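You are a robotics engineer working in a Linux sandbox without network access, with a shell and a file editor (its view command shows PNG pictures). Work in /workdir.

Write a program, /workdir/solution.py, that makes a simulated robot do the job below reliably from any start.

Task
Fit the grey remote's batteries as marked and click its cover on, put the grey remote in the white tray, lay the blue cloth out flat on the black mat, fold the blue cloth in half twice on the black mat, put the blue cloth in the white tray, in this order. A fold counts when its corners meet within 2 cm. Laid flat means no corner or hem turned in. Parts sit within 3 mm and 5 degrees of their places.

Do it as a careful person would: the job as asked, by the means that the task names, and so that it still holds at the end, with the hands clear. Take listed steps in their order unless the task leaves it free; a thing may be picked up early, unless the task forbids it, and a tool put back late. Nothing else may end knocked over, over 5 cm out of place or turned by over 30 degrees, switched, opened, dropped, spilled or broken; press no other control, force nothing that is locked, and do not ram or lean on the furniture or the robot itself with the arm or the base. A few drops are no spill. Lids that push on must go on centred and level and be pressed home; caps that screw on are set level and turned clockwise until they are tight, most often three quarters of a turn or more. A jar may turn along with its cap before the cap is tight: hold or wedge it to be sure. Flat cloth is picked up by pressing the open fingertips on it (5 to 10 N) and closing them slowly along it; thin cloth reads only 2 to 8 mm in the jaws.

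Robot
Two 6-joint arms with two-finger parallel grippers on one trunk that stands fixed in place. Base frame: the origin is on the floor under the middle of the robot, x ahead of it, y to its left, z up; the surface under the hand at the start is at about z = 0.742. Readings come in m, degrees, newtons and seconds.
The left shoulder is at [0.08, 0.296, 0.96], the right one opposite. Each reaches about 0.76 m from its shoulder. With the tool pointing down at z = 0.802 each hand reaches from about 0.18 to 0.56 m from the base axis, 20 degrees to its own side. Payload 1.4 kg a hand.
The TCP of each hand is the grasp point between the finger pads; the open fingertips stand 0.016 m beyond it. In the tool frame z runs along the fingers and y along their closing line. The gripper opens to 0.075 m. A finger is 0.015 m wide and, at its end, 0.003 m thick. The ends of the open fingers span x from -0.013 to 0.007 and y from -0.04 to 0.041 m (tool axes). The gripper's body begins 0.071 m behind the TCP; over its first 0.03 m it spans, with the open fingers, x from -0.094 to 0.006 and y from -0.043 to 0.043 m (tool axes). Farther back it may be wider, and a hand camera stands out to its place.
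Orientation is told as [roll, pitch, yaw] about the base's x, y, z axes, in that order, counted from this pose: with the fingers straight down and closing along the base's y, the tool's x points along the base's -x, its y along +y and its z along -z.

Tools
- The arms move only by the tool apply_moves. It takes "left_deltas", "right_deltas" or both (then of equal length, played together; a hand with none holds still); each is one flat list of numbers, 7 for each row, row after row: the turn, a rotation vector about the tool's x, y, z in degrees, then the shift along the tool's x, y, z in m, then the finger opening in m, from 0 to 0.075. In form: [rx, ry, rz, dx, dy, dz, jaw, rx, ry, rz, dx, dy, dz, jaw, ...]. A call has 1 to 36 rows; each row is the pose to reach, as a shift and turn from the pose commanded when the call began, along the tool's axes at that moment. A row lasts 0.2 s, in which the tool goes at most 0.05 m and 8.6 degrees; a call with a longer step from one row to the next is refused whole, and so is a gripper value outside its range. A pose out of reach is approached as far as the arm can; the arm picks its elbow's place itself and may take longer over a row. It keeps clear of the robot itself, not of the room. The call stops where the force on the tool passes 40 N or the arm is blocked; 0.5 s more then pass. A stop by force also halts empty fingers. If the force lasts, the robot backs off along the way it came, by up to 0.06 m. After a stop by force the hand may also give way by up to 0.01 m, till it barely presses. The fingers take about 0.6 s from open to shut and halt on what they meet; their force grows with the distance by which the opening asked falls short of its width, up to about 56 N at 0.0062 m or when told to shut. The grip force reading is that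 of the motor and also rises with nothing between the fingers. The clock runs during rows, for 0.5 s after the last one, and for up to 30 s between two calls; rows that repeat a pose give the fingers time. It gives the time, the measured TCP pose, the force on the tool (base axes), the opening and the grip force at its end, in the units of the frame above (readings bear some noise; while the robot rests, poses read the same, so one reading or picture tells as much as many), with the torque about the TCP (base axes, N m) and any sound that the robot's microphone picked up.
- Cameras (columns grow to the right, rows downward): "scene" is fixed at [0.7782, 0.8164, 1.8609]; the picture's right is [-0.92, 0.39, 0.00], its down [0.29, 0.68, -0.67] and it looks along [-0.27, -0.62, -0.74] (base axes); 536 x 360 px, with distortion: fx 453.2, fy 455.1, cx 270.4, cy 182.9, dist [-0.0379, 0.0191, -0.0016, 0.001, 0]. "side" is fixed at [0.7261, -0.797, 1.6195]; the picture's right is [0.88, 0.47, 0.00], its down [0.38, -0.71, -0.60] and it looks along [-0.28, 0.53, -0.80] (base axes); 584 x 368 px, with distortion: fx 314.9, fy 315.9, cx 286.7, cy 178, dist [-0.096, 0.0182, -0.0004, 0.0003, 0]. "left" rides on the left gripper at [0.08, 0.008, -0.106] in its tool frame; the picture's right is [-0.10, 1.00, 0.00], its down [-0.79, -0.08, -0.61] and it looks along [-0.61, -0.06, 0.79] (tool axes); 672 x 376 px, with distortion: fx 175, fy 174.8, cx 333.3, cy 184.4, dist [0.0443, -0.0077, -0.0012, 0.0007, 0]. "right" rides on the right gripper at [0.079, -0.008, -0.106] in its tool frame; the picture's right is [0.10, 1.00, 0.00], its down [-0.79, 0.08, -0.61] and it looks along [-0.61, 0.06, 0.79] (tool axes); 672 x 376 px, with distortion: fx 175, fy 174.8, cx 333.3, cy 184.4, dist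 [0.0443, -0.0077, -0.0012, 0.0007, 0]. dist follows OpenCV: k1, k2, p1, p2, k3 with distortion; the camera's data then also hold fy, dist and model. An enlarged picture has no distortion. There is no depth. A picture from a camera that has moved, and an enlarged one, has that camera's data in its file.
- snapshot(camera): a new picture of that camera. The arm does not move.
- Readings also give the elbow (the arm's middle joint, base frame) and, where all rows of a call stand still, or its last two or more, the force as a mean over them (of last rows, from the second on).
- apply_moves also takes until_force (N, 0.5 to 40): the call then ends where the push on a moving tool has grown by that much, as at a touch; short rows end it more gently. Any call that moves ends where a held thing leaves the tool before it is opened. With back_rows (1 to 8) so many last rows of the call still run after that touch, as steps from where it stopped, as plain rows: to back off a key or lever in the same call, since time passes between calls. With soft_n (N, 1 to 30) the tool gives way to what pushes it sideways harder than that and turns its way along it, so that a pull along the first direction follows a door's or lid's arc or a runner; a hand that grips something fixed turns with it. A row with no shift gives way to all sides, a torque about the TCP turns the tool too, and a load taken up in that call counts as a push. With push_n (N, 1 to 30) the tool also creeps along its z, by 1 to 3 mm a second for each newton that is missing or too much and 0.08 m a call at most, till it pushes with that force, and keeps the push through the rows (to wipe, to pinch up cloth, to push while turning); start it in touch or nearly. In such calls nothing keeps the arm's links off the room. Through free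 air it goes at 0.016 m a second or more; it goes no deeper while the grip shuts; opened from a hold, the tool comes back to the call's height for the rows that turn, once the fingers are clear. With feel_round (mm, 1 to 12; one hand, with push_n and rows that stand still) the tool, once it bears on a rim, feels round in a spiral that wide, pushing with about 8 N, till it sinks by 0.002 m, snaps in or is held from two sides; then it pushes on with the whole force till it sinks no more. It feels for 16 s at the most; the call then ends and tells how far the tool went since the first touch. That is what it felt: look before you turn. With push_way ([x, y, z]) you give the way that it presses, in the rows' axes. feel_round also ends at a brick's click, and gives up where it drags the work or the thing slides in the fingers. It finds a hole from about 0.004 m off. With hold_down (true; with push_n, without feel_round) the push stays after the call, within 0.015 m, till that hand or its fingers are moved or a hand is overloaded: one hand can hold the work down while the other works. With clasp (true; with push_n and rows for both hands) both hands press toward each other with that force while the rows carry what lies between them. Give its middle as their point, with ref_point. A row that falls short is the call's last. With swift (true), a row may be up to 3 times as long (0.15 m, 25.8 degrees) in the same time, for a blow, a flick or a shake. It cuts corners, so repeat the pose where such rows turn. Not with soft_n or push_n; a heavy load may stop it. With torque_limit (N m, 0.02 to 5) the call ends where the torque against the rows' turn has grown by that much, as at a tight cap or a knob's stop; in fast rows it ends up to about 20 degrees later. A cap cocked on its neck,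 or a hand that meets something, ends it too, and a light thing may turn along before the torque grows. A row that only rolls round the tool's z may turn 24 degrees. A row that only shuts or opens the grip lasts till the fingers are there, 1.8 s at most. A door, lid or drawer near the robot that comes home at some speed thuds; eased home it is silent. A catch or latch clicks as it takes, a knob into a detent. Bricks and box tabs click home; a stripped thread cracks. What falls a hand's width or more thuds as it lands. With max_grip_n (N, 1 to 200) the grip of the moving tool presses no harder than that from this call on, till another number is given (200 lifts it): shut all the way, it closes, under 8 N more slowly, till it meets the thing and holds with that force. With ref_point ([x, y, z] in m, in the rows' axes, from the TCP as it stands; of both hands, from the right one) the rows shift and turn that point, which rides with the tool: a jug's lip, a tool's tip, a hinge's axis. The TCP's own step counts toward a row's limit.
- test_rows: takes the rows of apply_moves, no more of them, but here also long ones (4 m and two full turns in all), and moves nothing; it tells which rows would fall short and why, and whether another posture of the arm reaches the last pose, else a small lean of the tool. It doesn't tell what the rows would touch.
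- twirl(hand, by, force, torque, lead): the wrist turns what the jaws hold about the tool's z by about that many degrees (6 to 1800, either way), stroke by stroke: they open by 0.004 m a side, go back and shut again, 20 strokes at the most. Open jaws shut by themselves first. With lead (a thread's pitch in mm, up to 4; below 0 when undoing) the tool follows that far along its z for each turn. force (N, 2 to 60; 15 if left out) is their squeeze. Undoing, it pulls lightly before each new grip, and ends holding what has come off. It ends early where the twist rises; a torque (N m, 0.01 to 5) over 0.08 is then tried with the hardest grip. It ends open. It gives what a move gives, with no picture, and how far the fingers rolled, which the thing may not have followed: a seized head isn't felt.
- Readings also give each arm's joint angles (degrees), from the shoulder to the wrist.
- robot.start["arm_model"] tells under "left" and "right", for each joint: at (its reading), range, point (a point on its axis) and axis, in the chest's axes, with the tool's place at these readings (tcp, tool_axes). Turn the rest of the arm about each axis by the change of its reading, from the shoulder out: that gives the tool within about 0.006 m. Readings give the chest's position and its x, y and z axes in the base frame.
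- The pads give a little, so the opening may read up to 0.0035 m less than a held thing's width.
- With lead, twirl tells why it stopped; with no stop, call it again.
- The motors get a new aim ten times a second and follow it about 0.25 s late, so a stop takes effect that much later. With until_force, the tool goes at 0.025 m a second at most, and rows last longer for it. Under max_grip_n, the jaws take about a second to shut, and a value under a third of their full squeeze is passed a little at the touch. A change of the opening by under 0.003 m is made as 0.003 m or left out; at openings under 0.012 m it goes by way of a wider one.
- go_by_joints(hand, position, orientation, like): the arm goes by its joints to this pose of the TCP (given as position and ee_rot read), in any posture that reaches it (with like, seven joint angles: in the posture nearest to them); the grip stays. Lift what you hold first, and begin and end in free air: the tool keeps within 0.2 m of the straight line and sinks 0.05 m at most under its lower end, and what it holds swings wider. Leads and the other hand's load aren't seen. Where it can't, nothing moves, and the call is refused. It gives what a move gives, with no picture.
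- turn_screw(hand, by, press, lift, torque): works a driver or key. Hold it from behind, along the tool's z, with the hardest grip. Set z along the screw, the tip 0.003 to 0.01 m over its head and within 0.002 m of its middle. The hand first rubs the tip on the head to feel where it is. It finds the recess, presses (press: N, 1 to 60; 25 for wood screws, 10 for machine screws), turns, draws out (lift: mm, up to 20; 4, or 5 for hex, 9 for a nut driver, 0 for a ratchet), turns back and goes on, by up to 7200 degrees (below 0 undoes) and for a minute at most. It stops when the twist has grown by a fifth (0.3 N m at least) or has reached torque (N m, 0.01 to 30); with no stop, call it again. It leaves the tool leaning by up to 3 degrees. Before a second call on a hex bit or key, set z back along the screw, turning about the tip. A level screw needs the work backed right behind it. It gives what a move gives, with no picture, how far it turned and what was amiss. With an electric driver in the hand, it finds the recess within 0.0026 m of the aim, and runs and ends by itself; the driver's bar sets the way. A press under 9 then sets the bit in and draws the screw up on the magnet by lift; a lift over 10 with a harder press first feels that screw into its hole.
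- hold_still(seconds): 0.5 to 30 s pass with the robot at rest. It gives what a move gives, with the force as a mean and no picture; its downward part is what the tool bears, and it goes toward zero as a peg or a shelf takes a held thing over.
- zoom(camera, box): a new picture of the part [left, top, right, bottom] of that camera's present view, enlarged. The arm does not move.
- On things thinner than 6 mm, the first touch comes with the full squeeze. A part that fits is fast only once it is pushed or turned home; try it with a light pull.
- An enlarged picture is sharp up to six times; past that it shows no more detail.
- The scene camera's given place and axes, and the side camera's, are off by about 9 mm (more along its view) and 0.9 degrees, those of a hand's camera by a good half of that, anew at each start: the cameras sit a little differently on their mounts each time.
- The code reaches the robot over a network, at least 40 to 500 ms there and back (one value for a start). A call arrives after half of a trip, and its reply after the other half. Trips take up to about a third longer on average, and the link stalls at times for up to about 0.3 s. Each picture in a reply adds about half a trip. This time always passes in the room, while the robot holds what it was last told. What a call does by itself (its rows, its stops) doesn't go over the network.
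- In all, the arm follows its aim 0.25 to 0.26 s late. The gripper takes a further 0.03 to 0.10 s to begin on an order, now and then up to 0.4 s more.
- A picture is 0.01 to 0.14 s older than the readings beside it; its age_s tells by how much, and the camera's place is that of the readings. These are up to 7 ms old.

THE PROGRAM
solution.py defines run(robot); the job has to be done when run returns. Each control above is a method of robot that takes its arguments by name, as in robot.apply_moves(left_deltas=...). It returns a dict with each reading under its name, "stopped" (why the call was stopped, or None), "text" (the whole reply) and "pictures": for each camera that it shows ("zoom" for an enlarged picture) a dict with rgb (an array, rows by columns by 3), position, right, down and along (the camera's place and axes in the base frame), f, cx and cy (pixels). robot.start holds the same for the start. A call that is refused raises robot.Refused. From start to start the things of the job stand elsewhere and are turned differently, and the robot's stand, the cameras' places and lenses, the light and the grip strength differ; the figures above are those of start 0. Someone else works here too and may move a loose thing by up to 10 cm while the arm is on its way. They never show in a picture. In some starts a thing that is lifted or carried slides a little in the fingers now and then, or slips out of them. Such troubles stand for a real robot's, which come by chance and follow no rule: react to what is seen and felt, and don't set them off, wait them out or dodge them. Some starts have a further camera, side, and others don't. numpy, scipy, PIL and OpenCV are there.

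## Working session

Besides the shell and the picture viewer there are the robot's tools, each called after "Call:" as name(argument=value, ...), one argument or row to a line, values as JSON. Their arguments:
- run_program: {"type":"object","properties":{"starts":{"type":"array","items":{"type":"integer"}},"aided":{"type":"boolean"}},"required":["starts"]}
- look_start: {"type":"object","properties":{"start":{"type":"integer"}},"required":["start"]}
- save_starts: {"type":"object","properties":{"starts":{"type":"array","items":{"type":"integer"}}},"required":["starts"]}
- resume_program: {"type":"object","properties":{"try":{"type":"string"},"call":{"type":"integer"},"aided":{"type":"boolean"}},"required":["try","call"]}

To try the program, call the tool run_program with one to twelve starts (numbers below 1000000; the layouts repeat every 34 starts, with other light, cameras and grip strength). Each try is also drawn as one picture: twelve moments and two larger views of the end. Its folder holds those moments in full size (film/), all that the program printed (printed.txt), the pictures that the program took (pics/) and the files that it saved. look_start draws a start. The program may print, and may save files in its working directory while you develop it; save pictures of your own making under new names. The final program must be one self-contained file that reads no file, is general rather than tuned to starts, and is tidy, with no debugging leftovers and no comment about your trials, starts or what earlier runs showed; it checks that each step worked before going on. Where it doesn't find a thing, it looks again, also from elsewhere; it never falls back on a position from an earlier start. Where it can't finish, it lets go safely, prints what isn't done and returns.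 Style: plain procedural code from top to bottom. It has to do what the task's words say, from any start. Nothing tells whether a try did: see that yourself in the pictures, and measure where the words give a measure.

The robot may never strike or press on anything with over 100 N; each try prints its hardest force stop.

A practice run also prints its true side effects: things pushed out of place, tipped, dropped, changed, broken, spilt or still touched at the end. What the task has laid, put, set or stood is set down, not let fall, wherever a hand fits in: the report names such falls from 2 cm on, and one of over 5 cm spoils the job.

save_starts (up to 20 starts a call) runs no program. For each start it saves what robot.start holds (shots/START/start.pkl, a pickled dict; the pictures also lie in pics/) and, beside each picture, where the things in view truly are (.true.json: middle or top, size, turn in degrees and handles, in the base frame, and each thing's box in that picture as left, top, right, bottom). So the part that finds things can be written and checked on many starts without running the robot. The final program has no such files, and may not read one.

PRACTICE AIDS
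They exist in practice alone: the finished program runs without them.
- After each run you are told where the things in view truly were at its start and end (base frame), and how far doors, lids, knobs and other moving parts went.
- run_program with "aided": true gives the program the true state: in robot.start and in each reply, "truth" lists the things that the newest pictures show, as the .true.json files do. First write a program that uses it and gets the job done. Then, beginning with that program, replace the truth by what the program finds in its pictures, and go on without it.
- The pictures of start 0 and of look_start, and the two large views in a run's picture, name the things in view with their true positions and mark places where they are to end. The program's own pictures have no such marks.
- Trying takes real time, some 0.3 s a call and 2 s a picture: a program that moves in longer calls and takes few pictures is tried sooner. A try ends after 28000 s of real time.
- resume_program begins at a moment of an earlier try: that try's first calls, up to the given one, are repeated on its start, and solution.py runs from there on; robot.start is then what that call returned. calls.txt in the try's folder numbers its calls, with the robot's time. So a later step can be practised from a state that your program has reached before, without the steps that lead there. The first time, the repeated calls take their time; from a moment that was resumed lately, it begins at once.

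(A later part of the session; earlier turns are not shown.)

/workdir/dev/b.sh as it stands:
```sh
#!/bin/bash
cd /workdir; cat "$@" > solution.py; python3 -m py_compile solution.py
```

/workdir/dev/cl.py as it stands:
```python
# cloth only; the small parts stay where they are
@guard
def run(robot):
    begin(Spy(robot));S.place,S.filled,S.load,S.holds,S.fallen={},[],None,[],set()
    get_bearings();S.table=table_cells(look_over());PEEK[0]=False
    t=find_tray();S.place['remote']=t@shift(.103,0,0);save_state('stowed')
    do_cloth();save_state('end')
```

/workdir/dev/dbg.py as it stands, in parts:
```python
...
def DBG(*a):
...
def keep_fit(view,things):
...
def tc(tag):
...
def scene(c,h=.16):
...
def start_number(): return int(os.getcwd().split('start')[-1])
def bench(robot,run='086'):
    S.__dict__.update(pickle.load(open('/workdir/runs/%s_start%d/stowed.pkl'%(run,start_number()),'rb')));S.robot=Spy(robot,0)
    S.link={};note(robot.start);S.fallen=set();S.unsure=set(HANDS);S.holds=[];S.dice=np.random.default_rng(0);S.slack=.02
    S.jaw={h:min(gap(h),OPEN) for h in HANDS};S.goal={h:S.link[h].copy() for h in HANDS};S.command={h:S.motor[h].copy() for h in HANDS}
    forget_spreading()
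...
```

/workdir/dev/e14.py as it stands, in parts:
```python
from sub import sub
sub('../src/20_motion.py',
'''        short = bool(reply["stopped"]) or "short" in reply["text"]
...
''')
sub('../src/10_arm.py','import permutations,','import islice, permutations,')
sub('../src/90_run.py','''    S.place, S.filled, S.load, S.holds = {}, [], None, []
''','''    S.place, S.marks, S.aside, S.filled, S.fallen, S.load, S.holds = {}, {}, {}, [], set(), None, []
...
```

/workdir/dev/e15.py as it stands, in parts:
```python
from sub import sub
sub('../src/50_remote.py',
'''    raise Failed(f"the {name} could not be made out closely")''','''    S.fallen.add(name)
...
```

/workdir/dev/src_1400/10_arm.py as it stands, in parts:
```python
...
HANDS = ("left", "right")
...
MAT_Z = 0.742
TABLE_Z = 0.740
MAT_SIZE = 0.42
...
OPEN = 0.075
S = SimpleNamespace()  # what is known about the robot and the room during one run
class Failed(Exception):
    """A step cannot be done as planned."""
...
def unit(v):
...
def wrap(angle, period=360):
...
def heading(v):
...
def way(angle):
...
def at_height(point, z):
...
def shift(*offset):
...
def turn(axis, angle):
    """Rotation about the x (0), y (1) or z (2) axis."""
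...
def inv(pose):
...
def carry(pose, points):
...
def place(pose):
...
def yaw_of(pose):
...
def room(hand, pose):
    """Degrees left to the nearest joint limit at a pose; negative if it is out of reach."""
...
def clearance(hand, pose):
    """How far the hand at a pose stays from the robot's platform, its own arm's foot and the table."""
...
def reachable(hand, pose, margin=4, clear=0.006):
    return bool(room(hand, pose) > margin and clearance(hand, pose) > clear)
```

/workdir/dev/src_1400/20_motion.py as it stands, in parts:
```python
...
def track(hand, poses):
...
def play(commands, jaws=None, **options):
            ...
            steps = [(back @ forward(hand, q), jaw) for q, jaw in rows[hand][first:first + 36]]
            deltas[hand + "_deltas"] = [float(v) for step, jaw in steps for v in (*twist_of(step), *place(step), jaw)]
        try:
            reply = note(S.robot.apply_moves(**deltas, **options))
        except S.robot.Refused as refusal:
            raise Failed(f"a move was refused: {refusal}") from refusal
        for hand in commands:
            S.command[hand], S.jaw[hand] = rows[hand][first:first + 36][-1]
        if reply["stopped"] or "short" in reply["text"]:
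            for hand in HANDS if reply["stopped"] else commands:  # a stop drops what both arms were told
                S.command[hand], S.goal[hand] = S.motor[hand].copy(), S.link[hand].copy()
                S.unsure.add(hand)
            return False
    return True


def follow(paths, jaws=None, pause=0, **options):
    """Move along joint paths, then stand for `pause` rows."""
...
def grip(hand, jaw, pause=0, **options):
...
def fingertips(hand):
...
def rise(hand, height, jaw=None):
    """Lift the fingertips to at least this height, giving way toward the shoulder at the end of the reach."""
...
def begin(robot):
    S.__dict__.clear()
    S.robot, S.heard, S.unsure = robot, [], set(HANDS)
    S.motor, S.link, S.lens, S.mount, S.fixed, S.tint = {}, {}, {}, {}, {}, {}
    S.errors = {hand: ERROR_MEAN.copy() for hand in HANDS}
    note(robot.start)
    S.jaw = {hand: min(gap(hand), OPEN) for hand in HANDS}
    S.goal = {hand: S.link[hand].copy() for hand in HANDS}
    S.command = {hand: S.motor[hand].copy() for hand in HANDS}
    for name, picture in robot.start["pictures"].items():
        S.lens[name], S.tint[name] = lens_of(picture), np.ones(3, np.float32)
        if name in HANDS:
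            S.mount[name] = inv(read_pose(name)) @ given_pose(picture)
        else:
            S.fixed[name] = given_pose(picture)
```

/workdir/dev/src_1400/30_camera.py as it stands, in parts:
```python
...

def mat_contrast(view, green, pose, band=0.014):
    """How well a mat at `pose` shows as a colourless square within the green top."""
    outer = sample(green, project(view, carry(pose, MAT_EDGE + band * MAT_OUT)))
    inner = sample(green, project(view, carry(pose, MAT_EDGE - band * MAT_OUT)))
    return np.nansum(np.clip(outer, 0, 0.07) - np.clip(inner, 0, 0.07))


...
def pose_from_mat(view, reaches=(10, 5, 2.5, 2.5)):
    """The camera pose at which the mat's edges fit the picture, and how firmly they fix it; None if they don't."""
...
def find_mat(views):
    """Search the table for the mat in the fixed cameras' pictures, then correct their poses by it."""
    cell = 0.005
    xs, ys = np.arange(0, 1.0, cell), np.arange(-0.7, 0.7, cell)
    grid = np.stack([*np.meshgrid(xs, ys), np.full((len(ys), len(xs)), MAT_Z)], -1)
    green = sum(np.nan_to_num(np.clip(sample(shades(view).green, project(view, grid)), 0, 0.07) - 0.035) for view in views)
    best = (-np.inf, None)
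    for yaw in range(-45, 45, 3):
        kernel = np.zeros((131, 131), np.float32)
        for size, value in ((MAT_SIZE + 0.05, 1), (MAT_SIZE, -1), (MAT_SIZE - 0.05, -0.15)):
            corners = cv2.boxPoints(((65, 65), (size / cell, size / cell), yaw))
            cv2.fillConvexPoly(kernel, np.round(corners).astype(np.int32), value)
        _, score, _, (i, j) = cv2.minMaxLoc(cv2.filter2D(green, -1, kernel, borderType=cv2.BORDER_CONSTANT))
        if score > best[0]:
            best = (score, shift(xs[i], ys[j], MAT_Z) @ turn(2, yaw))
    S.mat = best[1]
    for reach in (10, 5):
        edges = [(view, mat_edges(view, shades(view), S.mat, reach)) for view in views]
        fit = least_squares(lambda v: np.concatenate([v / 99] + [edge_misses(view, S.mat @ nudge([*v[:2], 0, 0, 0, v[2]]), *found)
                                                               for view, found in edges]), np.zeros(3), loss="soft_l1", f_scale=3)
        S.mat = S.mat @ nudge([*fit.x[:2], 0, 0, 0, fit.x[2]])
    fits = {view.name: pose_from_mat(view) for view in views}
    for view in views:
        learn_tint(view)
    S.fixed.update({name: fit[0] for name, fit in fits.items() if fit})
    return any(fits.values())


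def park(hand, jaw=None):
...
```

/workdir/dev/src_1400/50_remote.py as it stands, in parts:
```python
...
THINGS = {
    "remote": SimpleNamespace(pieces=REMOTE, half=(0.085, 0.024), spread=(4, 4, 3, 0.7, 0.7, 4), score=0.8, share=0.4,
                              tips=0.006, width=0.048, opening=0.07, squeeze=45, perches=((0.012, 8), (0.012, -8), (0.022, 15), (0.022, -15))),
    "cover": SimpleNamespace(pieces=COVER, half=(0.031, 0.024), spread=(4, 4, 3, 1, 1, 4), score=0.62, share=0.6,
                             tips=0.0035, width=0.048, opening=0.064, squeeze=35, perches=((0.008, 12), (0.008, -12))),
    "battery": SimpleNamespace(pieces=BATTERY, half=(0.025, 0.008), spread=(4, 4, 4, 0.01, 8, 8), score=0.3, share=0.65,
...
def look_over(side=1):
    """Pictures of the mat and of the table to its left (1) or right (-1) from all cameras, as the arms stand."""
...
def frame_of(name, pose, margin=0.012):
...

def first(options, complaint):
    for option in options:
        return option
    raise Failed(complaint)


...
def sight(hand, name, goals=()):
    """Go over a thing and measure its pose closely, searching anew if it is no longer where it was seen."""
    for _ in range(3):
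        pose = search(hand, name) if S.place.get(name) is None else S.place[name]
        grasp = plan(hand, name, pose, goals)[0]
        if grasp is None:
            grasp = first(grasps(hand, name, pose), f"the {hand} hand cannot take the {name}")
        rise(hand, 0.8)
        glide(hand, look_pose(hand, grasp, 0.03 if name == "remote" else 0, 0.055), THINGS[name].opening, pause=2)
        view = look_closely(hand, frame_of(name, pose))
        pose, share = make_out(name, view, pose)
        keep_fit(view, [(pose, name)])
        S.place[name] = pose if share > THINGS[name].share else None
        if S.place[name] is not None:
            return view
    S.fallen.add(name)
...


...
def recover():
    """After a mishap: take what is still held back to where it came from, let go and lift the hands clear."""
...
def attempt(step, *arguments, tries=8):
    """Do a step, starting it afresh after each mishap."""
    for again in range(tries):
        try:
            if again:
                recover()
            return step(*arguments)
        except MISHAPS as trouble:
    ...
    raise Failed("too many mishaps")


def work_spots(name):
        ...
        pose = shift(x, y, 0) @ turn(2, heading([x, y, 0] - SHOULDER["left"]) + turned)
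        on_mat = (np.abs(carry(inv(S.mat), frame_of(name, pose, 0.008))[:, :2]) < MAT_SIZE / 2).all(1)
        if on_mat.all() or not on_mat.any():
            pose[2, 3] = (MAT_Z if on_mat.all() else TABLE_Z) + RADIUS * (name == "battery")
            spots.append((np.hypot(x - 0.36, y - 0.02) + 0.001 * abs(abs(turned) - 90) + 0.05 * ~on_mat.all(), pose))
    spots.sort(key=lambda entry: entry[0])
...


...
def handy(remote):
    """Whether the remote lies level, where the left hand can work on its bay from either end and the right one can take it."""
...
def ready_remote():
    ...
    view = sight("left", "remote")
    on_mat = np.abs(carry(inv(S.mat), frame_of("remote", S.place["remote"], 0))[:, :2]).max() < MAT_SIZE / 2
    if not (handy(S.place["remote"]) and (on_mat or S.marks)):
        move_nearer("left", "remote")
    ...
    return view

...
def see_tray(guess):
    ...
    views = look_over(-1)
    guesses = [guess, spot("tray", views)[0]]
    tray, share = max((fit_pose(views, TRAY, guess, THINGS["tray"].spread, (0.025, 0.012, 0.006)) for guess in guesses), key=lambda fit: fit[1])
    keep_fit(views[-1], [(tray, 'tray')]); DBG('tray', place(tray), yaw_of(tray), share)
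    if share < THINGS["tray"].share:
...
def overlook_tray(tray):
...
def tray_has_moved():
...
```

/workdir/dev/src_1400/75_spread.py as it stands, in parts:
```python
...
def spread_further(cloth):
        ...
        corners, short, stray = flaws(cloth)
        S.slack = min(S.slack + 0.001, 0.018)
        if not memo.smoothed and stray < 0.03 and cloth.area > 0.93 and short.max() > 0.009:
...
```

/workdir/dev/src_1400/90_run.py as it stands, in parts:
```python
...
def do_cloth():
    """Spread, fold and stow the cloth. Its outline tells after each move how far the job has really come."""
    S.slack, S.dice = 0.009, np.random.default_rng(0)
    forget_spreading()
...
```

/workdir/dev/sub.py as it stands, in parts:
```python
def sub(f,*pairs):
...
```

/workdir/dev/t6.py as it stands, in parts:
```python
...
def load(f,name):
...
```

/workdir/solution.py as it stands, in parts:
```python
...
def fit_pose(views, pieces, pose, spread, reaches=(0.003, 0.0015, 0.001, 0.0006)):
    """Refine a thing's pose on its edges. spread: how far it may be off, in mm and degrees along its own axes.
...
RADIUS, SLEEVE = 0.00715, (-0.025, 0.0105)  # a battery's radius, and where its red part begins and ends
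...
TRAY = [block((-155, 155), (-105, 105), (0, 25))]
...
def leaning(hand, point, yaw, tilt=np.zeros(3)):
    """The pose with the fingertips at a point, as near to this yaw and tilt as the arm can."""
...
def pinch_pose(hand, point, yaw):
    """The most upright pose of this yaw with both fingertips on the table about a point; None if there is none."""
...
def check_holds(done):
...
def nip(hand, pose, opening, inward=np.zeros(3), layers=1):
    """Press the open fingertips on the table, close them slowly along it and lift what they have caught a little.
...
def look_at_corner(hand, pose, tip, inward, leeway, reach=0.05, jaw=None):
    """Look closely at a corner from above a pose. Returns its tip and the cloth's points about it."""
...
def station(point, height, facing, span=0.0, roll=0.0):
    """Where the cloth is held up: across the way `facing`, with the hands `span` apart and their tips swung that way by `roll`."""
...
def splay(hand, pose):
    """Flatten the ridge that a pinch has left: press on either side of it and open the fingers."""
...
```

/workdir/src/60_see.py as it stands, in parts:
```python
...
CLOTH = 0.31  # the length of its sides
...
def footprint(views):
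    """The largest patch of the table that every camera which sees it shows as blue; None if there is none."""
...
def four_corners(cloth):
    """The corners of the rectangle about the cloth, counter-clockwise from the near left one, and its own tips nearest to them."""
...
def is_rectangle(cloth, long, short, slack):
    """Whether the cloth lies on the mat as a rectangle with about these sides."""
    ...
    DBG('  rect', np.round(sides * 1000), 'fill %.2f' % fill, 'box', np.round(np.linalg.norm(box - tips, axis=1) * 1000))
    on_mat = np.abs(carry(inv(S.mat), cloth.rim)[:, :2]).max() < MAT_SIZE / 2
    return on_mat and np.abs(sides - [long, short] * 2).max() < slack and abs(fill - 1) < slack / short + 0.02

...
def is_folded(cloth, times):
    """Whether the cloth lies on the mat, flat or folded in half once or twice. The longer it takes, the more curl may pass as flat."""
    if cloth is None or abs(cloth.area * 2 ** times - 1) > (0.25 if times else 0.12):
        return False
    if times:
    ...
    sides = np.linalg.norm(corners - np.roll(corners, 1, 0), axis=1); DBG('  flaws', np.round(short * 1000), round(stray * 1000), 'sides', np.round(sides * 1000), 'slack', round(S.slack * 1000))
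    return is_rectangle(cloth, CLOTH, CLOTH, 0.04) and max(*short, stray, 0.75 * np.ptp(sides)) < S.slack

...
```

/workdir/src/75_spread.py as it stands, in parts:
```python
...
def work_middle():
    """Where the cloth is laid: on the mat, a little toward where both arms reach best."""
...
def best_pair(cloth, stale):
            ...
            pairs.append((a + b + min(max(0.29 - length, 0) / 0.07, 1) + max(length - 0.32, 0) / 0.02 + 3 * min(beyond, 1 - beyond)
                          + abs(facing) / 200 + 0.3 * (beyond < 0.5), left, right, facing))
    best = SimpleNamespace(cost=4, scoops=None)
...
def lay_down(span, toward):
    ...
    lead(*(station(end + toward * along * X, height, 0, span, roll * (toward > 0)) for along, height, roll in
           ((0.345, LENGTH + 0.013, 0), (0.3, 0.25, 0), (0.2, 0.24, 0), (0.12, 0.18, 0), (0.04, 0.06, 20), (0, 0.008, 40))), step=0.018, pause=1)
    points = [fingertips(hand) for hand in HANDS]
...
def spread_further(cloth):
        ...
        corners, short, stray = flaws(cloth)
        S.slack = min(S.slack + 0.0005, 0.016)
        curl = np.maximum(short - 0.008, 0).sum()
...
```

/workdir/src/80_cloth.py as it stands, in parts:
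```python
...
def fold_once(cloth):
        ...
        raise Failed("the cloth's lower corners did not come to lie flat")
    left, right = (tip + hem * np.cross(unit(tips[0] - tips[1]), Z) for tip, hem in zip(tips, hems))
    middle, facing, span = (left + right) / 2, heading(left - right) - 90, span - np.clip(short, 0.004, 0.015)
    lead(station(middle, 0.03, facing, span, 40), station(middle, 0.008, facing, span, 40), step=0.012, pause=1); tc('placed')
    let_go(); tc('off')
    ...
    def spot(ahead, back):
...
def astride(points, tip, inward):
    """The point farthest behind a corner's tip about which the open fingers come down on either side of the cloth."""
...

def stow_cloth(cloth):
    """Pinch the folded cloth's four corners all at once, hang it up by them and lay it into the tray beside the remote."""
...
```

```bash
cd /workdir; cp -r src dev/src_1540; cd dev; cat > e16.py <<'E'
from sub import sub
sub('../src/10_arm.py','''    return bool(room(hand, pose) > margin and clearance(hand, pose) > clear)''','''    return bool(room(hand, pose) > margin and clearance(hand, pose) > clear + S.wary)''')
sub('../src/20_motion.py','''        if reply["stopped"] or "short" in reply["text"]:
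''','''        if reply["stopped"] or "short" in reply["text"]:
            S.grazed |= "robot's body" in reply["text"]
''','''    S.robot, S.heard, S.unsure = robot, [], set(HANDS)
''','''    S.robot, S.heard, S.unsure, S.wary, S.grazed = robot, [], set(HANDS), 0, False
''')
sub('../src/30_camera.py','''    S.fixed.update({name: fit[0] for name, fit in fits.items() if fit})
    return any(fits.values())
''','''    if any(fits.values()):
        S.fixed = {name: fit[0] for name, fit in fits.items() if fit}
        S.lens = {name: S.lens[name] for name in (*S.fixed, *HANDS)}
    return any(fits.values())
''','''    fits = {view.name: pose_from_mat(view) for view in views}
''','''    fits = {view.name: pose_from_mat(view) or pose_from_mat(view, (18, 10, 5, 2.5, 2.5)) for view in views}; DBG('fixed', {k: bool(v) for k, v in fits.items()})
''','''def mat_contrast(''','''def on_mat(points):
    return (np.abs(carry(inv(S.mat), points)[..., :2]) < MAT_SIZE / 2).all(-1)


def mat_contrast(''')
sub('../src/50_remote.py','''def first(options''','''def grounded(view, battery):
    """A battery's pose moved along the line of sight down to the mat, unless it may lie on something else."""
    up, sight_line = battery[2, 3] - MAT_Z - RADIUS, place(battery) - place(view.pose)
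    ends = frame_of("battery", battery, 0)
    if up > 0.007 or not on_mat(ends).all() or (np.abs(carry(inv(S.place["remote"]), ends)[:, :2]) < THINGS["remote"].half).all(1).any():
        return battery
    return shift(place(battery) - sight_line * up / sight_line[2]) @ turn(2, yaw_of(battery))


def first(options''','''        keep_fit(view, [(pose, name)])
        S.place[name] = pose if share''','''        pose = grounded(view, pose) if name == "battery" else pose
        keep_fit(view, [(pose, name)])
        S.place[name] = pose if share''',
'''    """Do a step, starting it afresh after each mishap."""
    for again in range(tries):
        try:
            if again:
                recover()
''','''    """Do a step, starting it afresh after each mishap, and farther from the robot's body if that was in the way."""
    S.wary, S.grazed = 0, False
    for again in range(tries):
        try:
            if again:
                recover()
                S.wary, S.grazed = min(S.wary + 0.011 * S.grazed, 0.022), False
''',
'''        on_mat = (np.abs(carry(inv(S.mat), frame_of(name, pose, 0.008))[:, :2]) < MAT_SIZE / 2).all(1)
        if on_mat.all() or not on_mat.any():
            pose[2, 3] = (MAT_Z if on_mat.all() else TABLE_Z) + RADIUS * (name == "battery")
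            spots.append((np.hypot(x - 0.36, y - 0.02) + 0.001 * abs(abs(turned) - 90) + 0.05 * ~on_mat.all(), pose))''',
'''        inside = on_mat(frame_of(name, pose, 0.008))
        if inside.all() or not inside.any():
            pose[2, 3] = (MAT_Z if inside.all() else TABLE_Z) + RADIUS * (name == "battery")
            spots.append((np.hypot(x - 0.36, y - 0.02) + 0.001 * abs(abs(turned) - 90) + 0.05 * ~inside.all(), pose))''',
'''    on_mat = np.abs(carry(inv(S.mat), frame_of("remote", S.place["remote"], 0))[:, :2]).max() < MAT_SIZE / 2
    if not (handy(S.place["remote"]) and (on_mat or S.marks)):''','''    if not (handy(S.place["remote"]) and (S.marks or on_mat(frame_of("remote", S.place["remote"], 0)).all())):''',
'''    guesses = [guess, spot("tray", views)[0]]
    tray, share = max((fit_pose(views, TRAY, guess, THINGS["tray"].spread, (0.025, 0.012, 0.006)) for guess in guesses), key=lambda fit: fit[1])
''','''    guesses = product((guess, spot("tray", views)[0]), ((0.025, 0.012, 0.006), (0.006, 0.006)))
    tray, share = max((fit_pose(views, TRAY, guess, THINGS["tray"].spread, reaches) for guess, reaches in guesses), key=lambda fit: fit[1])
''')
sub('../src/60_see.py','''    on_mat = np.abs(carry(inv(S.mat), cloth.rim)[:, :2]).max() < MAT_SIZE / 2
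    return on_mat and np''','''    return on_mat(cloth.rim).all() and np''',
'''    if cloth is None or abs(cloth.area * 2 ** times - 1) > (0.25 if times else 0.12):
        return False''','''    if cloth is None or abs(cloth.area * 2 ** times - 1) > (0.25 if times else 0.12):
        return False''',
'''    return is_rectangle(cloth, CLOTH, CLOTH, 0.04) and max(*short, stray, 0.75 * np.ptp(sides)) < S.slack''',
'''    return is_rectangle(cloth, CLOTH, CLOTH, 0.016 + S.slack) and max(*short, stray - 0.005, (0.97 - cloth.area) * 0.3) < S.slack''')
sub('../src/75_spread.py','''+ abs(facing) / 200 + 0.3 * (beyond < 0.5), left''','''+ abs(facing) / 200 + (0.5 * (beyond > 0.5) if cloth.area > 0.8 else 0.3 * (beyond < 0.5)), left''',
'''S.slack + 0.0005''','''S.slack + 0.001''',
'''(0.04, 0.06, 20), (0, 0.008, 40))''','''(0.04, 0.06, P.roll / 2), (0, 0.008, P.roll))''')
s=open('../src/80_cloth.py').read()
s=s[:s.index('def stow_cloth')]+'''def towing(tail, along, height, length):
    """The right hand's pose that holds up a cloth of this length, with its tail lying at a point and on the brink of sliding."""
    ahead = length * np.interp(height / length, (0.06, 0.295, 0.386, 0.667, 0.863, 1), (1, 0.895, 0.83, 0.572, 0.3, 0))
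    return leaning("right", at_height(tail + ahead * way(along), MAT_Z + height), along)


def tow(start, end, length, pause=0):
    """Tow the cloth from one state to another, each given as the tail's x and y, the way to the hand and the hand's height."""
    count = int(np.linalg.norm(np.subtract(end, start) * [1, 1, 0.003, 1.5]) / 0.012) + 1
    poses = [towing(np.array([x, y, 0]), along, height, length) for x, y, along, height in np.linspace(start, end, count + 1)[1:]]
    check_holds(follow({"right": track("right", poses)}, pause=pause))
    return end


def stow_cloth(cloth):
    """Pinch the folded cloth astride its closed corner, and tow it into the tray beside the remote with its open corners trailing."""
    scene(cloth.middle, .12); park("left")
    _, tail, _, tip = four_corners(cloth)[1]
    inward, along = unit(tail - tip), heading(tip - tail)
    tip, points = look_at_corner("right", leaning("right", tip + 0.024 * inward, along), tip, inward, 0.02, 0.07, OPEN)
    pose = pinch_pose("right", astride(points, tip, inward), along)
    if pose is None or nip("right", pose, OPEN) is None:
        raise Failed("the folded cloth could not be pinched")
    S.holds = ["right"]; tc('taken')
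    length = np.linalg.norm((fingertips("right") - tail)[:2]); DBG('  length', round(length * 1000), 'H', P.H)
    state = tow((*tail[:2], along, 0.012), (*tail[:2], along, P.H), length, 1); tc('lifted'); scene(at_height(cloth.middle, .8))
    for _ in range(3):
        tray = S.place["tray"]
        diagonal = wrap(yaw_of(tray), 180) - 45
        end = carry(tray, [-0.035 * np.sign(carry(inv(tray), place(S.place["remote"]))[0]), 0, 0]) - CLOTH / np.sqrt(8) * way(diagonal)
        state = tow(state, (*tail[:2], heading(end - tail), P.H), length, 2)
        if not tray_has_moved():
            break
    DBG('  tail', np.round(tail * 1000), 'end', np.round(end * 1000), round(diagonal)); tc('turned'); scene(at_height(tail, .8))
    state = tow(state, (*end[:2], *state[2:]), length); tc('towed'); scene(at_height(end, .8))
    state = tow(state, (*end[:2], diagonal, P.H), length); tc('turned')
    tow(state, (*end[:2], diagonal, 0.014), length, 1); tc('placed'); scene(end + .11 * way(diagonal), .14)
    S.holds = []
    grip("right", 0.03, pause=2)
    rise("right", MAT_Z + 0.06); tc('off'); scene(end + .11 * way(diagonal), .14)
    splay("right", leaning("right", at_height(end + (length - 0.026) * way(diagonal), MAT_Z - 0.001), diagonal)); tc('splayed')
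    overlook_tray(S.place["tray"]); scene(end + .11 * way(diagonal), .14)
    cloth = footprint(look_over(-1)); DBG('  in tray', cloth and np.round(np.abs(carry(inv(S.place["tray"]), cloth.rim)[:, :2]).max(0) * 1000), cloth and round(cloth.area, 2))
    if cloth is None or (np.abs(carry(inv(S.place["tray"]), cloth.rim)[:, :2]) > np.add(THINGS["tray"].half, 0.004)).any():
        DBG("the cloth does not lie in the tray")


'''
open('../src/80_cloth.py','w').write(s)
sub('../src/80_cloth.py','''(tip + hem * np.cross''','''(tip + (hem + 0.011) * np.cross''',
'''station(middle, 0.03, facing, span, 40), station(middle, 0.008, facing, span, 40)''','''station(middle, 0.03, facing, span, P.roll), station(middle, 0.008, facing, span, P.roll)''')
sub('../src/90_run.py','''    S.slack, S.dice = 0.009, np.random.default_rng(0)''','''    S.slack, S.dice, S.wary = 0.009, np.random.default_rng(0), 0''')
E
python3 e16.py; cd ..; cat > dev/p.py <<'E'
P=SimpleNamespace(d2=.035,o2=.04,k2=.010,x2=.002,apart=.01,n=18)
if 'start' in os.getcwd():
    _k=start_number()
    P.roll=(0,20,40)[_k%3];P.H=(.06,.12,.23)[(_k+_k//3)%3]
E
sed -i 's/S.fallen=set();S.unsure=set(HANDS)/S.wary=0;S.grazed=False;S.fallen=set();S.unsure=set(HANDS)/' dev/dbg.py
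dev/b.sh src/[1-9]*.py dev/dbg.py dev/p.py dev/cl.py; grep -n "on_mat" solution.py
cat > dev/t16.py <<'E'
exec(open('/workdir/dev/hd.py').read())
for f in sorted(glob.glob('/workdir/runs/106_start*/stowed.pkl')):
    S.__dict__.update(pickle.load(open(f,'rb')));S.wary=0
    tail=np.array([max(S.mat[0,3]-.17,.33),work_middle()[1]-.155,0]);tray=S.place['tray']
    diagonal = wrap(yaw_of(tray), 180) - 45
    end = carry(tray, [-0.035 * np.sign(carry(inv(tray), place(S.place["remote"]))[0]), 0, 0]) - CLOTH / np.sqrt(8) * way(diagonal)
    h=heading(end-tail);o=[]
    for H in (.06,.12,.23):
        st=[(*tail[:2],45,.012),(*tail[:2],45,H),(*tail[:2],h,H),(*end[:2],h,H),(*end[:2],diagonal,H),(*end[:2],diagonal,.014)]
        ps=[towing(np.array([x,y,0]),a,z,.197) for s,e in zip(st,st[1:]) for x,y,a,z in np.linspace(s,e,8)]
        o.append((round(min(room('right',p) for p in ps)),round(1000*min(clearance('right',p) for p in ps)),round(max(np.degrees(np.arccos(-p[2,2])) for p in ps))))
    print(f[14:26],np.round(tail[:2],2),np.round(end[:2],2),round(h),round(diagonal),o)
E
OMP_NUM_THREADS=1 python3 dev/t16.py
```

```text
671:def on_mat(points):
1157:    if up > 0.007 or not on_mat(ends).all() or (np.abs(carry(inv(S.place["remote"]), ends)[:, :2]) < THINGS["remote"].half).all(1).any():
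1363:        inside = on_mat(frame_of(name, pose, 0.008))
1411:    if not (handy(S.place["remote"]) and (S.marks or on_mat(frame_of("remote", S.place["remote"], 0)).all())):
1791:    return on_mat(cloth.rim).all() and np.abs(sides - [long, short] * 2).max() < slack and abs(fill - 1) < slack / short + 0.02
106_start45/ [ 0.36 -0.28] [ 0.44 -0.45] -65 -50 [(5, 42, 22), (6, 42, 22), (5, 42, 22)]
106_start50/ [ 0.33 -0.26] [ 0.33 -0.42] -90 -46 [(6, 47, 2), (9, 47, 2), (8, 47, 2)]
106_start51/ [ 0.33 -0.22] [ 0.45 -0.35] -49 -54 [(6, 43, 19), (5, 43, 19), (5, 43, 19)]
106_start53/ [ 0.33 -0.25] [ 0.39 -0.39] -65 -45 [(5, 47, 6), (6, 47, 6), (7, 47, 6)]
106_start54/ [ 0.33 -0.22] [ 0.4  -0.41] -70 -30 [(6, 46, 13), (5, 46, 13), (6, 46, 13)]
106_start55/ [ 0.33 -0.22] [ 0.37 -0.4 ] -79 -43 [(6, 46, 5), (6, 46, 5), (5, 46, 5)]
106_start56/ [ 0.36 -0.22] [ 0.49 -0.39] -54 -59 [(5, 44, 19), (5, 44, 19), (5, 44, 19)]
106_start57/ [ 0.33 -0.15] [ 0.4  -0.24] -53 -43 [(6, 46, 6), (6, 46, 6), (5, 46, 6)]
```

```bash
cd /workdir; sed -i 's/(.06,.12,.23)/(.06,.12,.24)/' dev/p.py; dev/b.sh src/[1-9]*.py dev/dbg.py dev/p.py dev/cl.py
```

```text
(no output)
```

Call:
run_program(
  starts=[60,61,62,63,64,65,66,67,68,69,70,71],
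  aided=true,
)

```text
start 60: the program ran to its end; ended at 1235 s after 778 calls; force stops 0; side effects: none; picture: runs/107_start60/film.png
truly, at the start (base frame, m): grey remote middle [0.338, 0.209, 0.751], turned -80.0 degrees; red battery middle [0.238, 0.169, 0.747], turned -60.0 degrees; red battery middle [0.271, 0.384, 0.747], turned 141.0 degrees; battery cover middle [0.195, 0.153, 0.746], turned -42.0 degrees; white tray top [0.394, -0.481, 0.744], turned -95.0 degrees; blue cloth middle [0.487, 0.231, 0.765], its own corners [[0.39, 0.281, 0.741], [0.418, 0.18, 0.744], [0.552, 0.18, 0.742], [0.45, 0.318, 0.741]], 21% lying open; black mat top [0.386, -0.13, 0.742], turned -90.0 degrees; battery rest middle [0.219, 0.25, 0.745], turned -90.0 degrees; white tray middle [0.394, -0.481, 0.752], turned -95.0 degrees
truly, at the end (base frame, m): grey remote middle [0.338, 0.209, 0.751], turned -80.0 degrees; red battery middle [0.238, 0.169, 0.747], turned -60.0 degrees; red battery middle [0.271, 0.384, 0.747], turned 141.0 degrees; battery cover middle [0.195, 0.153, 0.746], turned -42.0 degrees; white tray top [0.394, -0.481, 0.744], turned -95.0 degrees; blue cloth middle [0.406, -0.109, 0.745], its own corners [[0.339, -0.269, 0.744], [0.344, -0.267, 0.752], [0.324, 0.039, 0.753], [0.324, 0.04, 0.752]], 50% lying open; black mat top [0.386, -0.13, 0.742], turned -90.0 degrees; battery rest middle [0.219, 0.25, 0.745], turned -90.0 degrees
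the cloth could not be pinched; trying again
the right hand was stopped on its way; trying again
the right hand was stopped on its way; trying again
the right hand was stopped on its way; trying again
the right hand was stopped on its way; trying again
the right hand was stopped on its way; trying again
a layer stayed behind; trying again

start 61: the program ran to its end; ended at 1386 s after 832 calls; force stops 0; side effects: none; picture: runs/107_start61/film.png
truly, at the start (base frame, m): grey remote middle [0.381, 0.461, 0.751], turned 108.0 degrees; red battery middle [0.22, 0.387, 0.747], turned -94.0 degrees; red battery middle [0.335, 0.294, 0.747], turned 50.0 degrees; battery cover middle [0.263, 0.507, 0.746], turned 44.0 degrees; white tray top [0.395, -0.324, 0.744], turned -87.0 degrees; blue cloth middle [0.591, 0.357, 0.759], its own corners [[0.485, 0.419, 0.741], [0.5, 0.297, 0.741], [0.631, 0.311, 0.741], [0.595, 0.452, 0.748]], 27% lying open; black mat top [0.436, 0.02, 0.742], turned -90.0 degrees; battery rest middle [0.28, 0.389, 0.745], turned -92.0 degrees; white tray middle [0.395, -0.324, 0.752], turned -87.0 degrees
truly, at the end (base frame, m): grey remote middle [0.381, 0.461, 0.751], turned 108.0 degrees; red battery middle [0.22, 0.387, 0.747], turned -94.0 degrees; red battery middle [0.335, 0.294, 0.747], turned 50.0 degrees; battery cover middle [0.263, 0.507, 0.746], turned 44.0 degrees; white tray top [0.395, -0.324, 0.744], turned -87.0 degrees; blue cloth middle [0.385, -0.018, 0.748], its own corners [[0.344, 0.083, 0.767], [0.302, 0.113, 0.76], [0.327, -0.189, 0.753], [0.398, -0.146, 0.748]], 45% lying open; black mat top [0.436, 0.02, 0.742], turned -90.0 degrees; battery rest middle [0.28, 0.389, 0.745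], turned -92.0 degrees; white tray middle [0.395, -0.324, 0.752], turned -87.0 degrees
the cloth has moved; drawing the cloth out with one hand
a layer stayed behind; trying again
a layer stayed behind; trying again
a layer stayed behind; trying again

start 62: the program ran to its end; ended at 1421 s after 898 calls; force stops 0; side effects: none; picture: runs/107_start62/film.png
truly, at the start (base frame, m): grey remote middle [0.406, 0.195, 0.751], turned -90.0 degrees; red battery middle [0.478, 0.183, 0.747], turned -89.0 degrees; red battery middle [0.278, 0.334, 0.747], turned 29.0 degrees; battery cover middle [0.334, 0.132, 0.746], turned 106.0 degrees; white tray top [0.459, -0.502, 0.744], turned -105.0 degrees; blue cloth middle [0.64, 0.217, 0.762], its own corners [[0.535, 0.206, 0.745], [0.599, 0.13, 0.741], [0.712, 0.192, 0.741], [0.576, 0.292, 0.754]], 22% lying open; black mat top [0.486, -0.13, 0.742], turned -90.0 degrees; battery rest middle [0.314, 0.283, 0.745], turned -117.0 degrees
truly, at the end (base frame, m): grey remote middle [0.406, 0.195, 0.751], turned -90.0 degrees; red battery middle [0.478, 0.183, 0.747], turned -89.0 degrees; red battery middle [0.278, 0.334, 0.747], turned 29.0 degrees; battery cover middle [0.334, 0.132, 0.746], turned 106.0 degrees; white tray top [0.459, -0.502, 0.744], turned -105.0 degrees; blue cloth middle [0.381, -0.102, 0.756], its own corners [[0.349, 0.04, 0.745], [0.321, -0.242, 0.825], [0.518, -0.258, 0.746], [0.493, 0.038, 0.756]], 70% lying open; black mat top [0.486, -0.13, 0.742], turned -90.0 degrees; battery rest middle [0.314, 0.283, 0.745], turned -117.0 degrees; white tray middle [0.459, -0.502, 0.752], turned -105.0 degrees
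the cloth is not where it was; drawing the cloth out with one hand
a layer stayed behind; trying again
the right hand cannot reach [ 0.548 -0.572  0.772]; trying again
the cloth has moved; trying again
the cloth has moved; trying again

start 63: the program ran to its end; ended at 1141 s after 626 calls; force stops 0; side effects: none; picture: runs/107_start63/film.png
truly, at the start (base frame, m): grey remote middle [0.437, 0.266, 0.751], turned -107.0 degrees; red battery middle [0.279, 0.179, 0.747], turned 51.0 degrees; red battery middle [0.396, 0.129, 0.747], turned -95.0 degrees; battery cover middle [0.316, 0.142, 0.746], turned -115.0 degrees; white tray top [0.517, -0.489, 0.744], turned -86.0 degrees; blue cloth middle [0.63, 0.217, 0.761], its own corners [[0.522, 0.271, 0.746], [0.545, 0.154, 0.741], [0.689, 0.168, 0.742], [0.619, 0.312, 0.748]], 25% lying open; black mat top [0.486, -0.13, 0.742], turned -90.0 degrees; battery rest middle [0.319, 0.25, 0.745], turned -90.0 degrees
truly, at the end (base frame, m): grey remote middle [0.437, 0.266, 0.751], turned -107.0 degrees; red battery middle [0.279, 0.179, 0.747], turned 51.0 degrees; red battery middle [0.396, 0.129, 0.747], turned -95.0 degrees; battery cover middle [0.316, 0.142, 0.746], turned -115.0 degrees; white tray top [0.517, -0.489, 0.744], turned -86.0 degrees; blue cloth middle [0.548, -0.483, 0.755], its own corners [[0.457, -0.434, 0.763], [0.452, -0.455, 0.76], [0.469, -0.41, 0.755], [0.466, -0.42, 0.757]], 20% lying open; black mat top [0.486, -0.13, 0.742], turned -90.0 degrees; white tray middle [0.517, -0.489, 0.752], turned -86.0 degrees; battery rest middle [0.319, 0.25, 0.745], turned -90.0 degrees; round lens middle [0.386, -0.805, 0.758], turned -90.0 degrees; round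 lens middle [0.336, -0.805, 0.758], turned -90.0 degrees; round lens middle [0.386, -0.845, 0.758], turned -90.0 degrees; round lens middle [0.336, -0.845, 0.758], turned -90.0 degrees

start 64: the program ran to its end; ended at 1772 s after 1025 calls; force stops 1, the hardest at 40 N; side effects: none; picture: runs/107_start64/film.png
truly, at the start (base frame, m): grey remote middle [0.455, 0.304, 0.751], turned 103.0 degrees; red battery middle [0.321, 0.181, 0.747], turned -115.0 degrees; red battery middle [0.279, 0.18, 0.747], turned -86.0 degrees; battery cover middle [0.389, 0.143, 0.747], turned -114.0 degrees; white tray top [0.464, -0.457, 0.744], turned -84.0 degrees; blue cloth middle [0.65, 0.262, 0.763], its own corners [[0.552, 0.317, 0.747], [0.563, 0.218, 0.742], [0.705, 0.233, 0.741], [0.633, 0.341, 0.755]], 22% lying open; black mat top [0.486, -0.08, 0.742], turned -90.0 degrees; battery rest middle [0.319, 0.3, 0.745], turned -90.0 degrees
truly, at the end (base frame, m): grey remote middle [0.455, 0.304, 0.751], turned 103.0 degrees; red battery middle [0.321, 0.181, 0.747], turned -115.0 degrees; red battery middle [0.279, 0.18, 0.747], turned -86.0 degrees; battery cover middle [0.389, 0.143, 0.747], turned -114.0 degrees; white tray top [0.464, -0.457, 0.744], turned -84.0 degrees; blue cloth middle [0.404, -0.058, 0.745], its own corners [[0.339, -0.221, 0.751], [0.332, -0.213, 0.754], [0.328, 0.096, 0.743], [0.333, 0.092, 0.757]], 50% lying open; black mat top [0.486, -0.08, 0.742], turned -90.0 degrees; battery rest middle [0.319, 0.3, 0.745], turned -90.0 degrees; white tray middle [0.464, -0.457, 0.752], turned -84.0 degrees
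the right hand was stopped on its way; trying again
the right hand was stopped on its way; trying again
the right hand was stopped on the cloth; trying again
the right hand cannot reach [ 0.541 -0.49   0.772]; trying again

start 65: the program ran to its end; ended at 1594 s after 1069 calls; force stops 0; side effects: none; picture: runs/107_start65/film.png
truly, at the start (base frame, m): grey remote middle [0.475, 0.154, 0.752], turned -92.0 degrees; red battery middle [0.34, 0.311, 0.753], turned -95.0 degrees; red battery middle [0.512, 0.322, 0.747], turned -101.0 degrees; battery cover middle [0.386, 0.17, 0.746], turned 11.0 degrees; white tray top [0.502, -0.468, 0.744], turned -92.0 degrees; blue cloth middle [0.661, 0.204, 0.766], its own corners [[0.553, 0.231, 0.741], [0.614, 0.123, 0.741], [0.718, 0.169, 0.741], [0.639, 0.299, 0.741]], 21% lying open; black mat top [0.536, -0.13, 0.742], turned -90.0 degrees; battery rest middle [0.356, 0.265, 0.745], turned -90.0 degrees
truly, at the end (base frame, m): grey remote middle [0.494, 0.169, 0.751], turned -93.0 degrees; red battery middle [0.34, 0.311, 0.753], turned -95.0 degrees; red battery middle [0.512, 0.322, 0.747], turned -101.0 degrees; battery cover middle [0.386, 0.17, 0.746], turned 11.0 degrees; white tray top [0.502, -0.468, 0.744], turned -92.0 degrees; blue cloth middle [0.462, -0.114, 0.747], its own corners [[0.602, -0.272, 0.76], [0.334, -0.233, 0.743], [0.338, 0.017, 0.767], [0.614, 0.022, 0.744]], 86% lying open; black mat top [0.536, -0.13, 0.742], turned -90.0 degrees; battery rest middle [0.356, 0.265, 0.745], turned -90.0 degrees; white tray middle [0.502, -0.468, 0.752], turned -92.0 degrees
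the cloth is not where it was; drawing the cloth out with one hand
the right hand cannot reach [ 0.575 -0.509  0.771]; trying again

start 66: the program ran to its end; ended at 1466 s after 842 calls; force stops 0; side effects: none; picture: runs/107_start66/film.png
truly, at the start (base frame, m): grey remote middle [0.411, 0.383, 0.751], turned -84.0 degrees; red battery middle [0.347, 0.246, 0.747], turned -80.0 degrees; red battery middle [0.252, 0.427, 0.747], turned 158.0 degrees; battery cover middle [0.282, 0.249, 0.746], turned -128.0 degrees; white tray top [0.377, -0.421, 0.744], turned -89.0 degrees; blue cloth middle [0.62, 0.319, 0.761], its own corners [[0.55, 0.366, 0.741], [0.536, 0.252, 0.741], [0.693, 0.269, 0.741], [0.637, 0.424, 0.741]], 26% lying open; black mat top [0.436, -0.03, 0.742], turned -90.0 degrees; battery rest middle [0.269, 0.35, 0.745], turned -90.0 degrees
truly, at the end (base frame, m): grey remote middle [0.411, 0.383, 0.751], turned -84.0 degrees; red battery middle [0.347, 0.246, 0.747], turned -80.0 degrees; red battery middle [0.252, 0.427, 0.747], turned 158.0 degrees; battery cover middle [0.282, 0.249, 0.746], turned -128.0 degrees; white tray top [0.377, -0.421, 0.744], turned -89.0 degrees; blue cloth middle [0.393, -0.43, 0.753], its own corners [[0.32, -0.365, 0.767], [0.305, -0.386, 0.745], [0.329, -0.36, 0.757], [0.405, -0.368, 0.745]], 24% lying open; black mat top [0.436, -0.03, 0.742], turned -90.0 degrees; white tray middle [0.377, -0.421, 0.752], turned -89.0 degrees; battery rest middle [0.269, 0.35, 0.745], turned -90.0 degrees; round lens middle [0.336, -0.705, 0.758], turned -90.0 degrees; round lens middle [0.286, -0.705, 0.758], turned -90.0 degrees; round lens middle [0.336, -0.745, 0.758], turned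 -90.0 degrees; round lens middle [0.286, -0.745, 0.758], turned -90.0 degrees
the cloth could not be grabbed; trying again
the left arm was stopped on its way; drawing the cloth out with one hand

start 67: the program ran to its end; ended at 1248 s after 781 calls; force stops 0; side effects: none; picture: runs/107_start67/film.png
truly, at the start (base frame, m): grey remote middle [0.45, 0.194, 0.751], turned -89.0 degrees; red battery middle [0.527, 0.284, 0.747], turned -85.0 degrees; red battery middle [0.503, 0.346, 0.747], turned -22.0 degrees; battery cover middle [0.359, 0.159, 0.746], turned 25.0 degrees; white tray top [0.518, -0.485, 0.744], turned -86.0 degrees; blue cloth middle [0.686, 0.179, 0.761], its own corners [[0.606, 0.233, 0.741], [0.607, 0.135, 0.742], [0.753, 0.12, 0.741], [0.69, 0.271, 0.748]], 24% lying open; black mat top [0.536, -0.13, 0.742], turned -90.0 degrees; battery rest middle [0.369, 0.25, 0.745], turned -90.0 degrees
truly, at the end (base frame, m): grey remote middle [0.45, 0.194, 0.751], turned -89.0 degrees; red battery middle [0.527, 0.284, 0.747], turned -85.0 degrees; red battery middle [0.503, 0.346, 0.747], turned -22.0 degrees; battery cover middle [0.359, 0.159, 0.746], turned 25.0 degrees; white tray top [0.518, -0.485, 0.744], turned -86.0 degrees; blue cloth middle [0.474, -0.089, 0.748], its own corners [[0.33, -0.243, 0.743], [0.61, -0.222, 0.743], [0.641, 0.053, 0.748], [0.345, 0.046, 0.743]], 83% lying open; black mat top [0.536, -0.13, 0.742], turned -90.0 degrees; battery rest middle [0.369, 0.25, 0.745], turned -90.0 degrees; white tray middle [0.518, -0.485, 0.752], turned -86.0 degrees
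the cloth has moved; trying again
the cloth has moved; trying again
a layer stayed behind; trying again
a layer stayed behind; trying again
a layer stayed behind; trying again

start 68: the program ran to its end; ended at 1812 s after 1105 calls; force stops 0; side effects: none; picture: runs/107_start68/film.png
truly, at the start (base frame, m): grey remote middle [0.394, 0.238, 0.751], turned -89.0 degrees; red battery middle [0.274, 0.236, 0.747], turned -140.0 degrees; red battery middle [0.474, 0.276, 0.747], turned 5.0 degrees; battery cover middle [0.322, 0.209, 0.746], turned -93.0 degrees; white tray top [0.516, -0.465, 0.744], turned -70.0 degrees; blue cloth middle [0.645, 0.296, 0.763], its own corners [[0.549, 0.357, 0.741], [0.558, 0.257, 0.741], [0.701, 0.226, 0.746], [0.654, 0.39, 0.741]], 23% lying open; black mat top [0.486, -0.08, 0.742], turned -90.0 degrees; battery rest middle [0.319, 0.3, 0.745], turned -90.0 degrees
truly, at the end (base frame, m): grey remote middle [0.394, 0.238, 0.751], turned -89.0 degrees; red battery middle [0.274, 0.236, 0.747], turned -140.0 degrees; red battery middle [0.474, 0.276, 0.747], turned 5.0 degrees; battery cover middle [0.322, 0.209, 0.746], turned -93.0 degrees; white tray top [0.516, -0.465, 0.744], turned -70.0 degrees; blue cloth middle [0.404, -0.164, 0.747], its own corners [[0.325, -0.236, 0.749], [0.33, -0.233, 0.746], [0.327, -0.233, 0.752], [0.345, -0.248, 0.756]], 26% lying open; black mat top [0.486, -0.08, 0.742], turned -90.0 degrees; white tray middle [0.516, -0.465, 0.752], turned -70.0 degrees; battery rest middle [0.319, 0.3, 0.745], turned -90.0 degrees
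the cloth could not be pinched; trying again
the right hand cannot reach [ 0.597 -0.45   0.771]; trying again

start 69: the program ran to its end; ended at 1364 s after 965 calls; force stops 0; side effects: none; picture: runs/107_start69/film.png
truly, at the start (base frame, m): grey remote middle [0.362, 0.299, 0.751], turned -94.0 degrees; red battery middle [0.269, 0.489, 0.747], turned 28.0 degrees; red battery middle [0.223, 0.281, 0.747], turned -67.0 degrees; battery cover middle [0.288, 0.243, 0.746], turned -81.0 degrees; white tray top [0.485, -0.418, 0.744], turned -67.0 degrees; blue cloth middle [0.549, 0.351, 0.757], its own corners [[0.447, 0.368, 0.741], [0.49, 0.269, 0.741], [0.627, 0.377, 0.741], [0.498, 0.445, 0.747]], 30% lying open; black mat top [0.436, -0.03, 0.742], turned -90.0 degrees; battery rest middle [0.269, 0.35, 0.745], turned -90.0 degrees
truly, at the end (base frame, m): grey remote middle [0.362, 0.299, 0.751], turned -94.0 degrees; red battery middle [0.269, 0.489, 0.747], turned 28.0 degrees; red battery middle [0.223, 0.281, 0.747], turned -67.0 degrees; battery cover middle [0.288, 0.243, 0.746], turned -81.0 degrees; white tray top [0.485, -0.418, 0.744], turned -67.0 degrees; blue cloth middle [0.397, -0.057, 0.746], its own corners [[0.317, -0.214, 0.746], [0.32, -0.189, 0.754], [0.32, 0.076, 0.75], [0.322, 0.096, 0.743]], 49% lying open; black mat top [0.436, -0.03, 0.742], turned -90.0 degrees; battery rest middle [0.269, 0.35, 0.745], turned -90.0 degrees
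the cloth has moved; trying again
the right hand cannot reach [ 0.578 -0.427  0.772]; trying again
a layer stayed behind; trying again

start 70: the program ran to its end; ended at 1476 s after 986 calls; force stops 0; side effects: none; picture: runs/107_start70/film.png
truly, at the start (base frame, m): grey remote middle [0.391, 0.263, 0.751], turned 94.0 degrees; red battery middle [0.315, 0.408, 0.747], turned -74.0 degrees; red battery middle [0.241, 0.15, 0.747], turned -165.0 degrees; battery cover middle [0.251, 0.209, 0.746], turned -87.0 degrees; white tray top [0.408, -0.463, 0.744], turned -75.0 degrees; blue cloth middle [0.616, 0.303, 0.759], its own corners [[0.524, 0.338, 0.741], [0.553, 0.224, 0.741], [0.681, 0.277, 0.741], [0.604, 0.385, 0.751]], 26% lying open; black mat top [0.436, -0.08, 0.742], turned -90.0 degrees; battery rest middle [0.269, 0.3, 0.745], turned -90.0 degrees
truly, at the end (base frame, m): grey remote middle [0.391, 0.263, 0.751], turned 94.0 degrees; red battery middle [0.315, 0.408, 0.747], turned -74.0 degrees; red battery middle [0.241, 0.15, 0.747], turned -165.0 degrees; battery cover middle [0.251, 0.209, 0.746], turned -87.0 degrees; white tray top [0.408, -0.463, 0.744], turned -75.0 degrees; blue cloth middle [0.401, -0.137, 0.748], its own corners [[0.351, -0.232, 0.747], [0.329, -0.205, 0.749], [0.326, -0.217, 0.743], [0.326, -0.201, 0.746]], 26% lying open; black mat top [0.436, -0.08, 0.742], turned -90.0 degrees; white tray middle [0.408, -0.463, 0.752], turned -75.0 degrees; battery rest middle [0.269, 0.3, 0.745], turned -90.0 degrees

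start 71: the program ran to its end; ended at 1572 s after 1102 calls; force stops 0; side effects: none; picture: runs/107_start71/film.png
truly, at the start (base frame, m): grey remote middle [0.436, 0.326, 0.751], turned -77.0 degrees; red battery middle [0.387, 0.179, 0.747], turned -101.0 degrees; red battery middle [0.33, 0.211, 0.747], turned 83.0 degrees; battery cover middle [0.448, 0.161, 0.747], turned 85.0 degrees; white tray top [0.464, -0.469, 0.744], turned -98.0 degrees; blue cloth middle [0.659, 0.265, 0.759], its own corners [[0.579, 0.303, 0.741], [0.588, 0.209, 0.741], [0.729, 0.256, 0.741], [0.651, 0.355, 0.741]], 25% lying open; black mat top [0.486, -0.08, 0.742], turned -90.0 degrees; battery rest middle [0.319, 0.3, 0.745], turned -90.0 degrees
truly, at the end (base frame, m): grey remote middle [0.436, 0.326, 0.751], turned -77.0 degrees; red battery middle [0.387, 0.179, 0.747], turned -101.0 degrees; red battery middle [0.33, 0.211, 0.747], turned 83.0 degrees; battery cover middle [0.448, 0.161, 0.747], turned 85.0 degrees; white tray top [0.464, -0.469, 0.744], turned -98.0 degrees; blue cloth middle [0.405, -0.136, 0.749], its own corners [[0.332, -0.219, 0.748], [0.337, -0.214, 0.756], [0.354, -0.208, 0.748], [0.341, -0.208, 0.75]], 26% lying open; black mat top [0.486, -0.08, 0.742], turned -90.0 degrees; white tray middle [0.464, -0.469, 0.752], turned -98.0 degrees; battery rest middle [0.319, 0.3, 0.745], turned -90.0 degrees
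a layer stayed behind; trying again
a layer stayed behind; trying again
the right hand cannot reach [ 0.534 -0.516  0.772]; trying again
```

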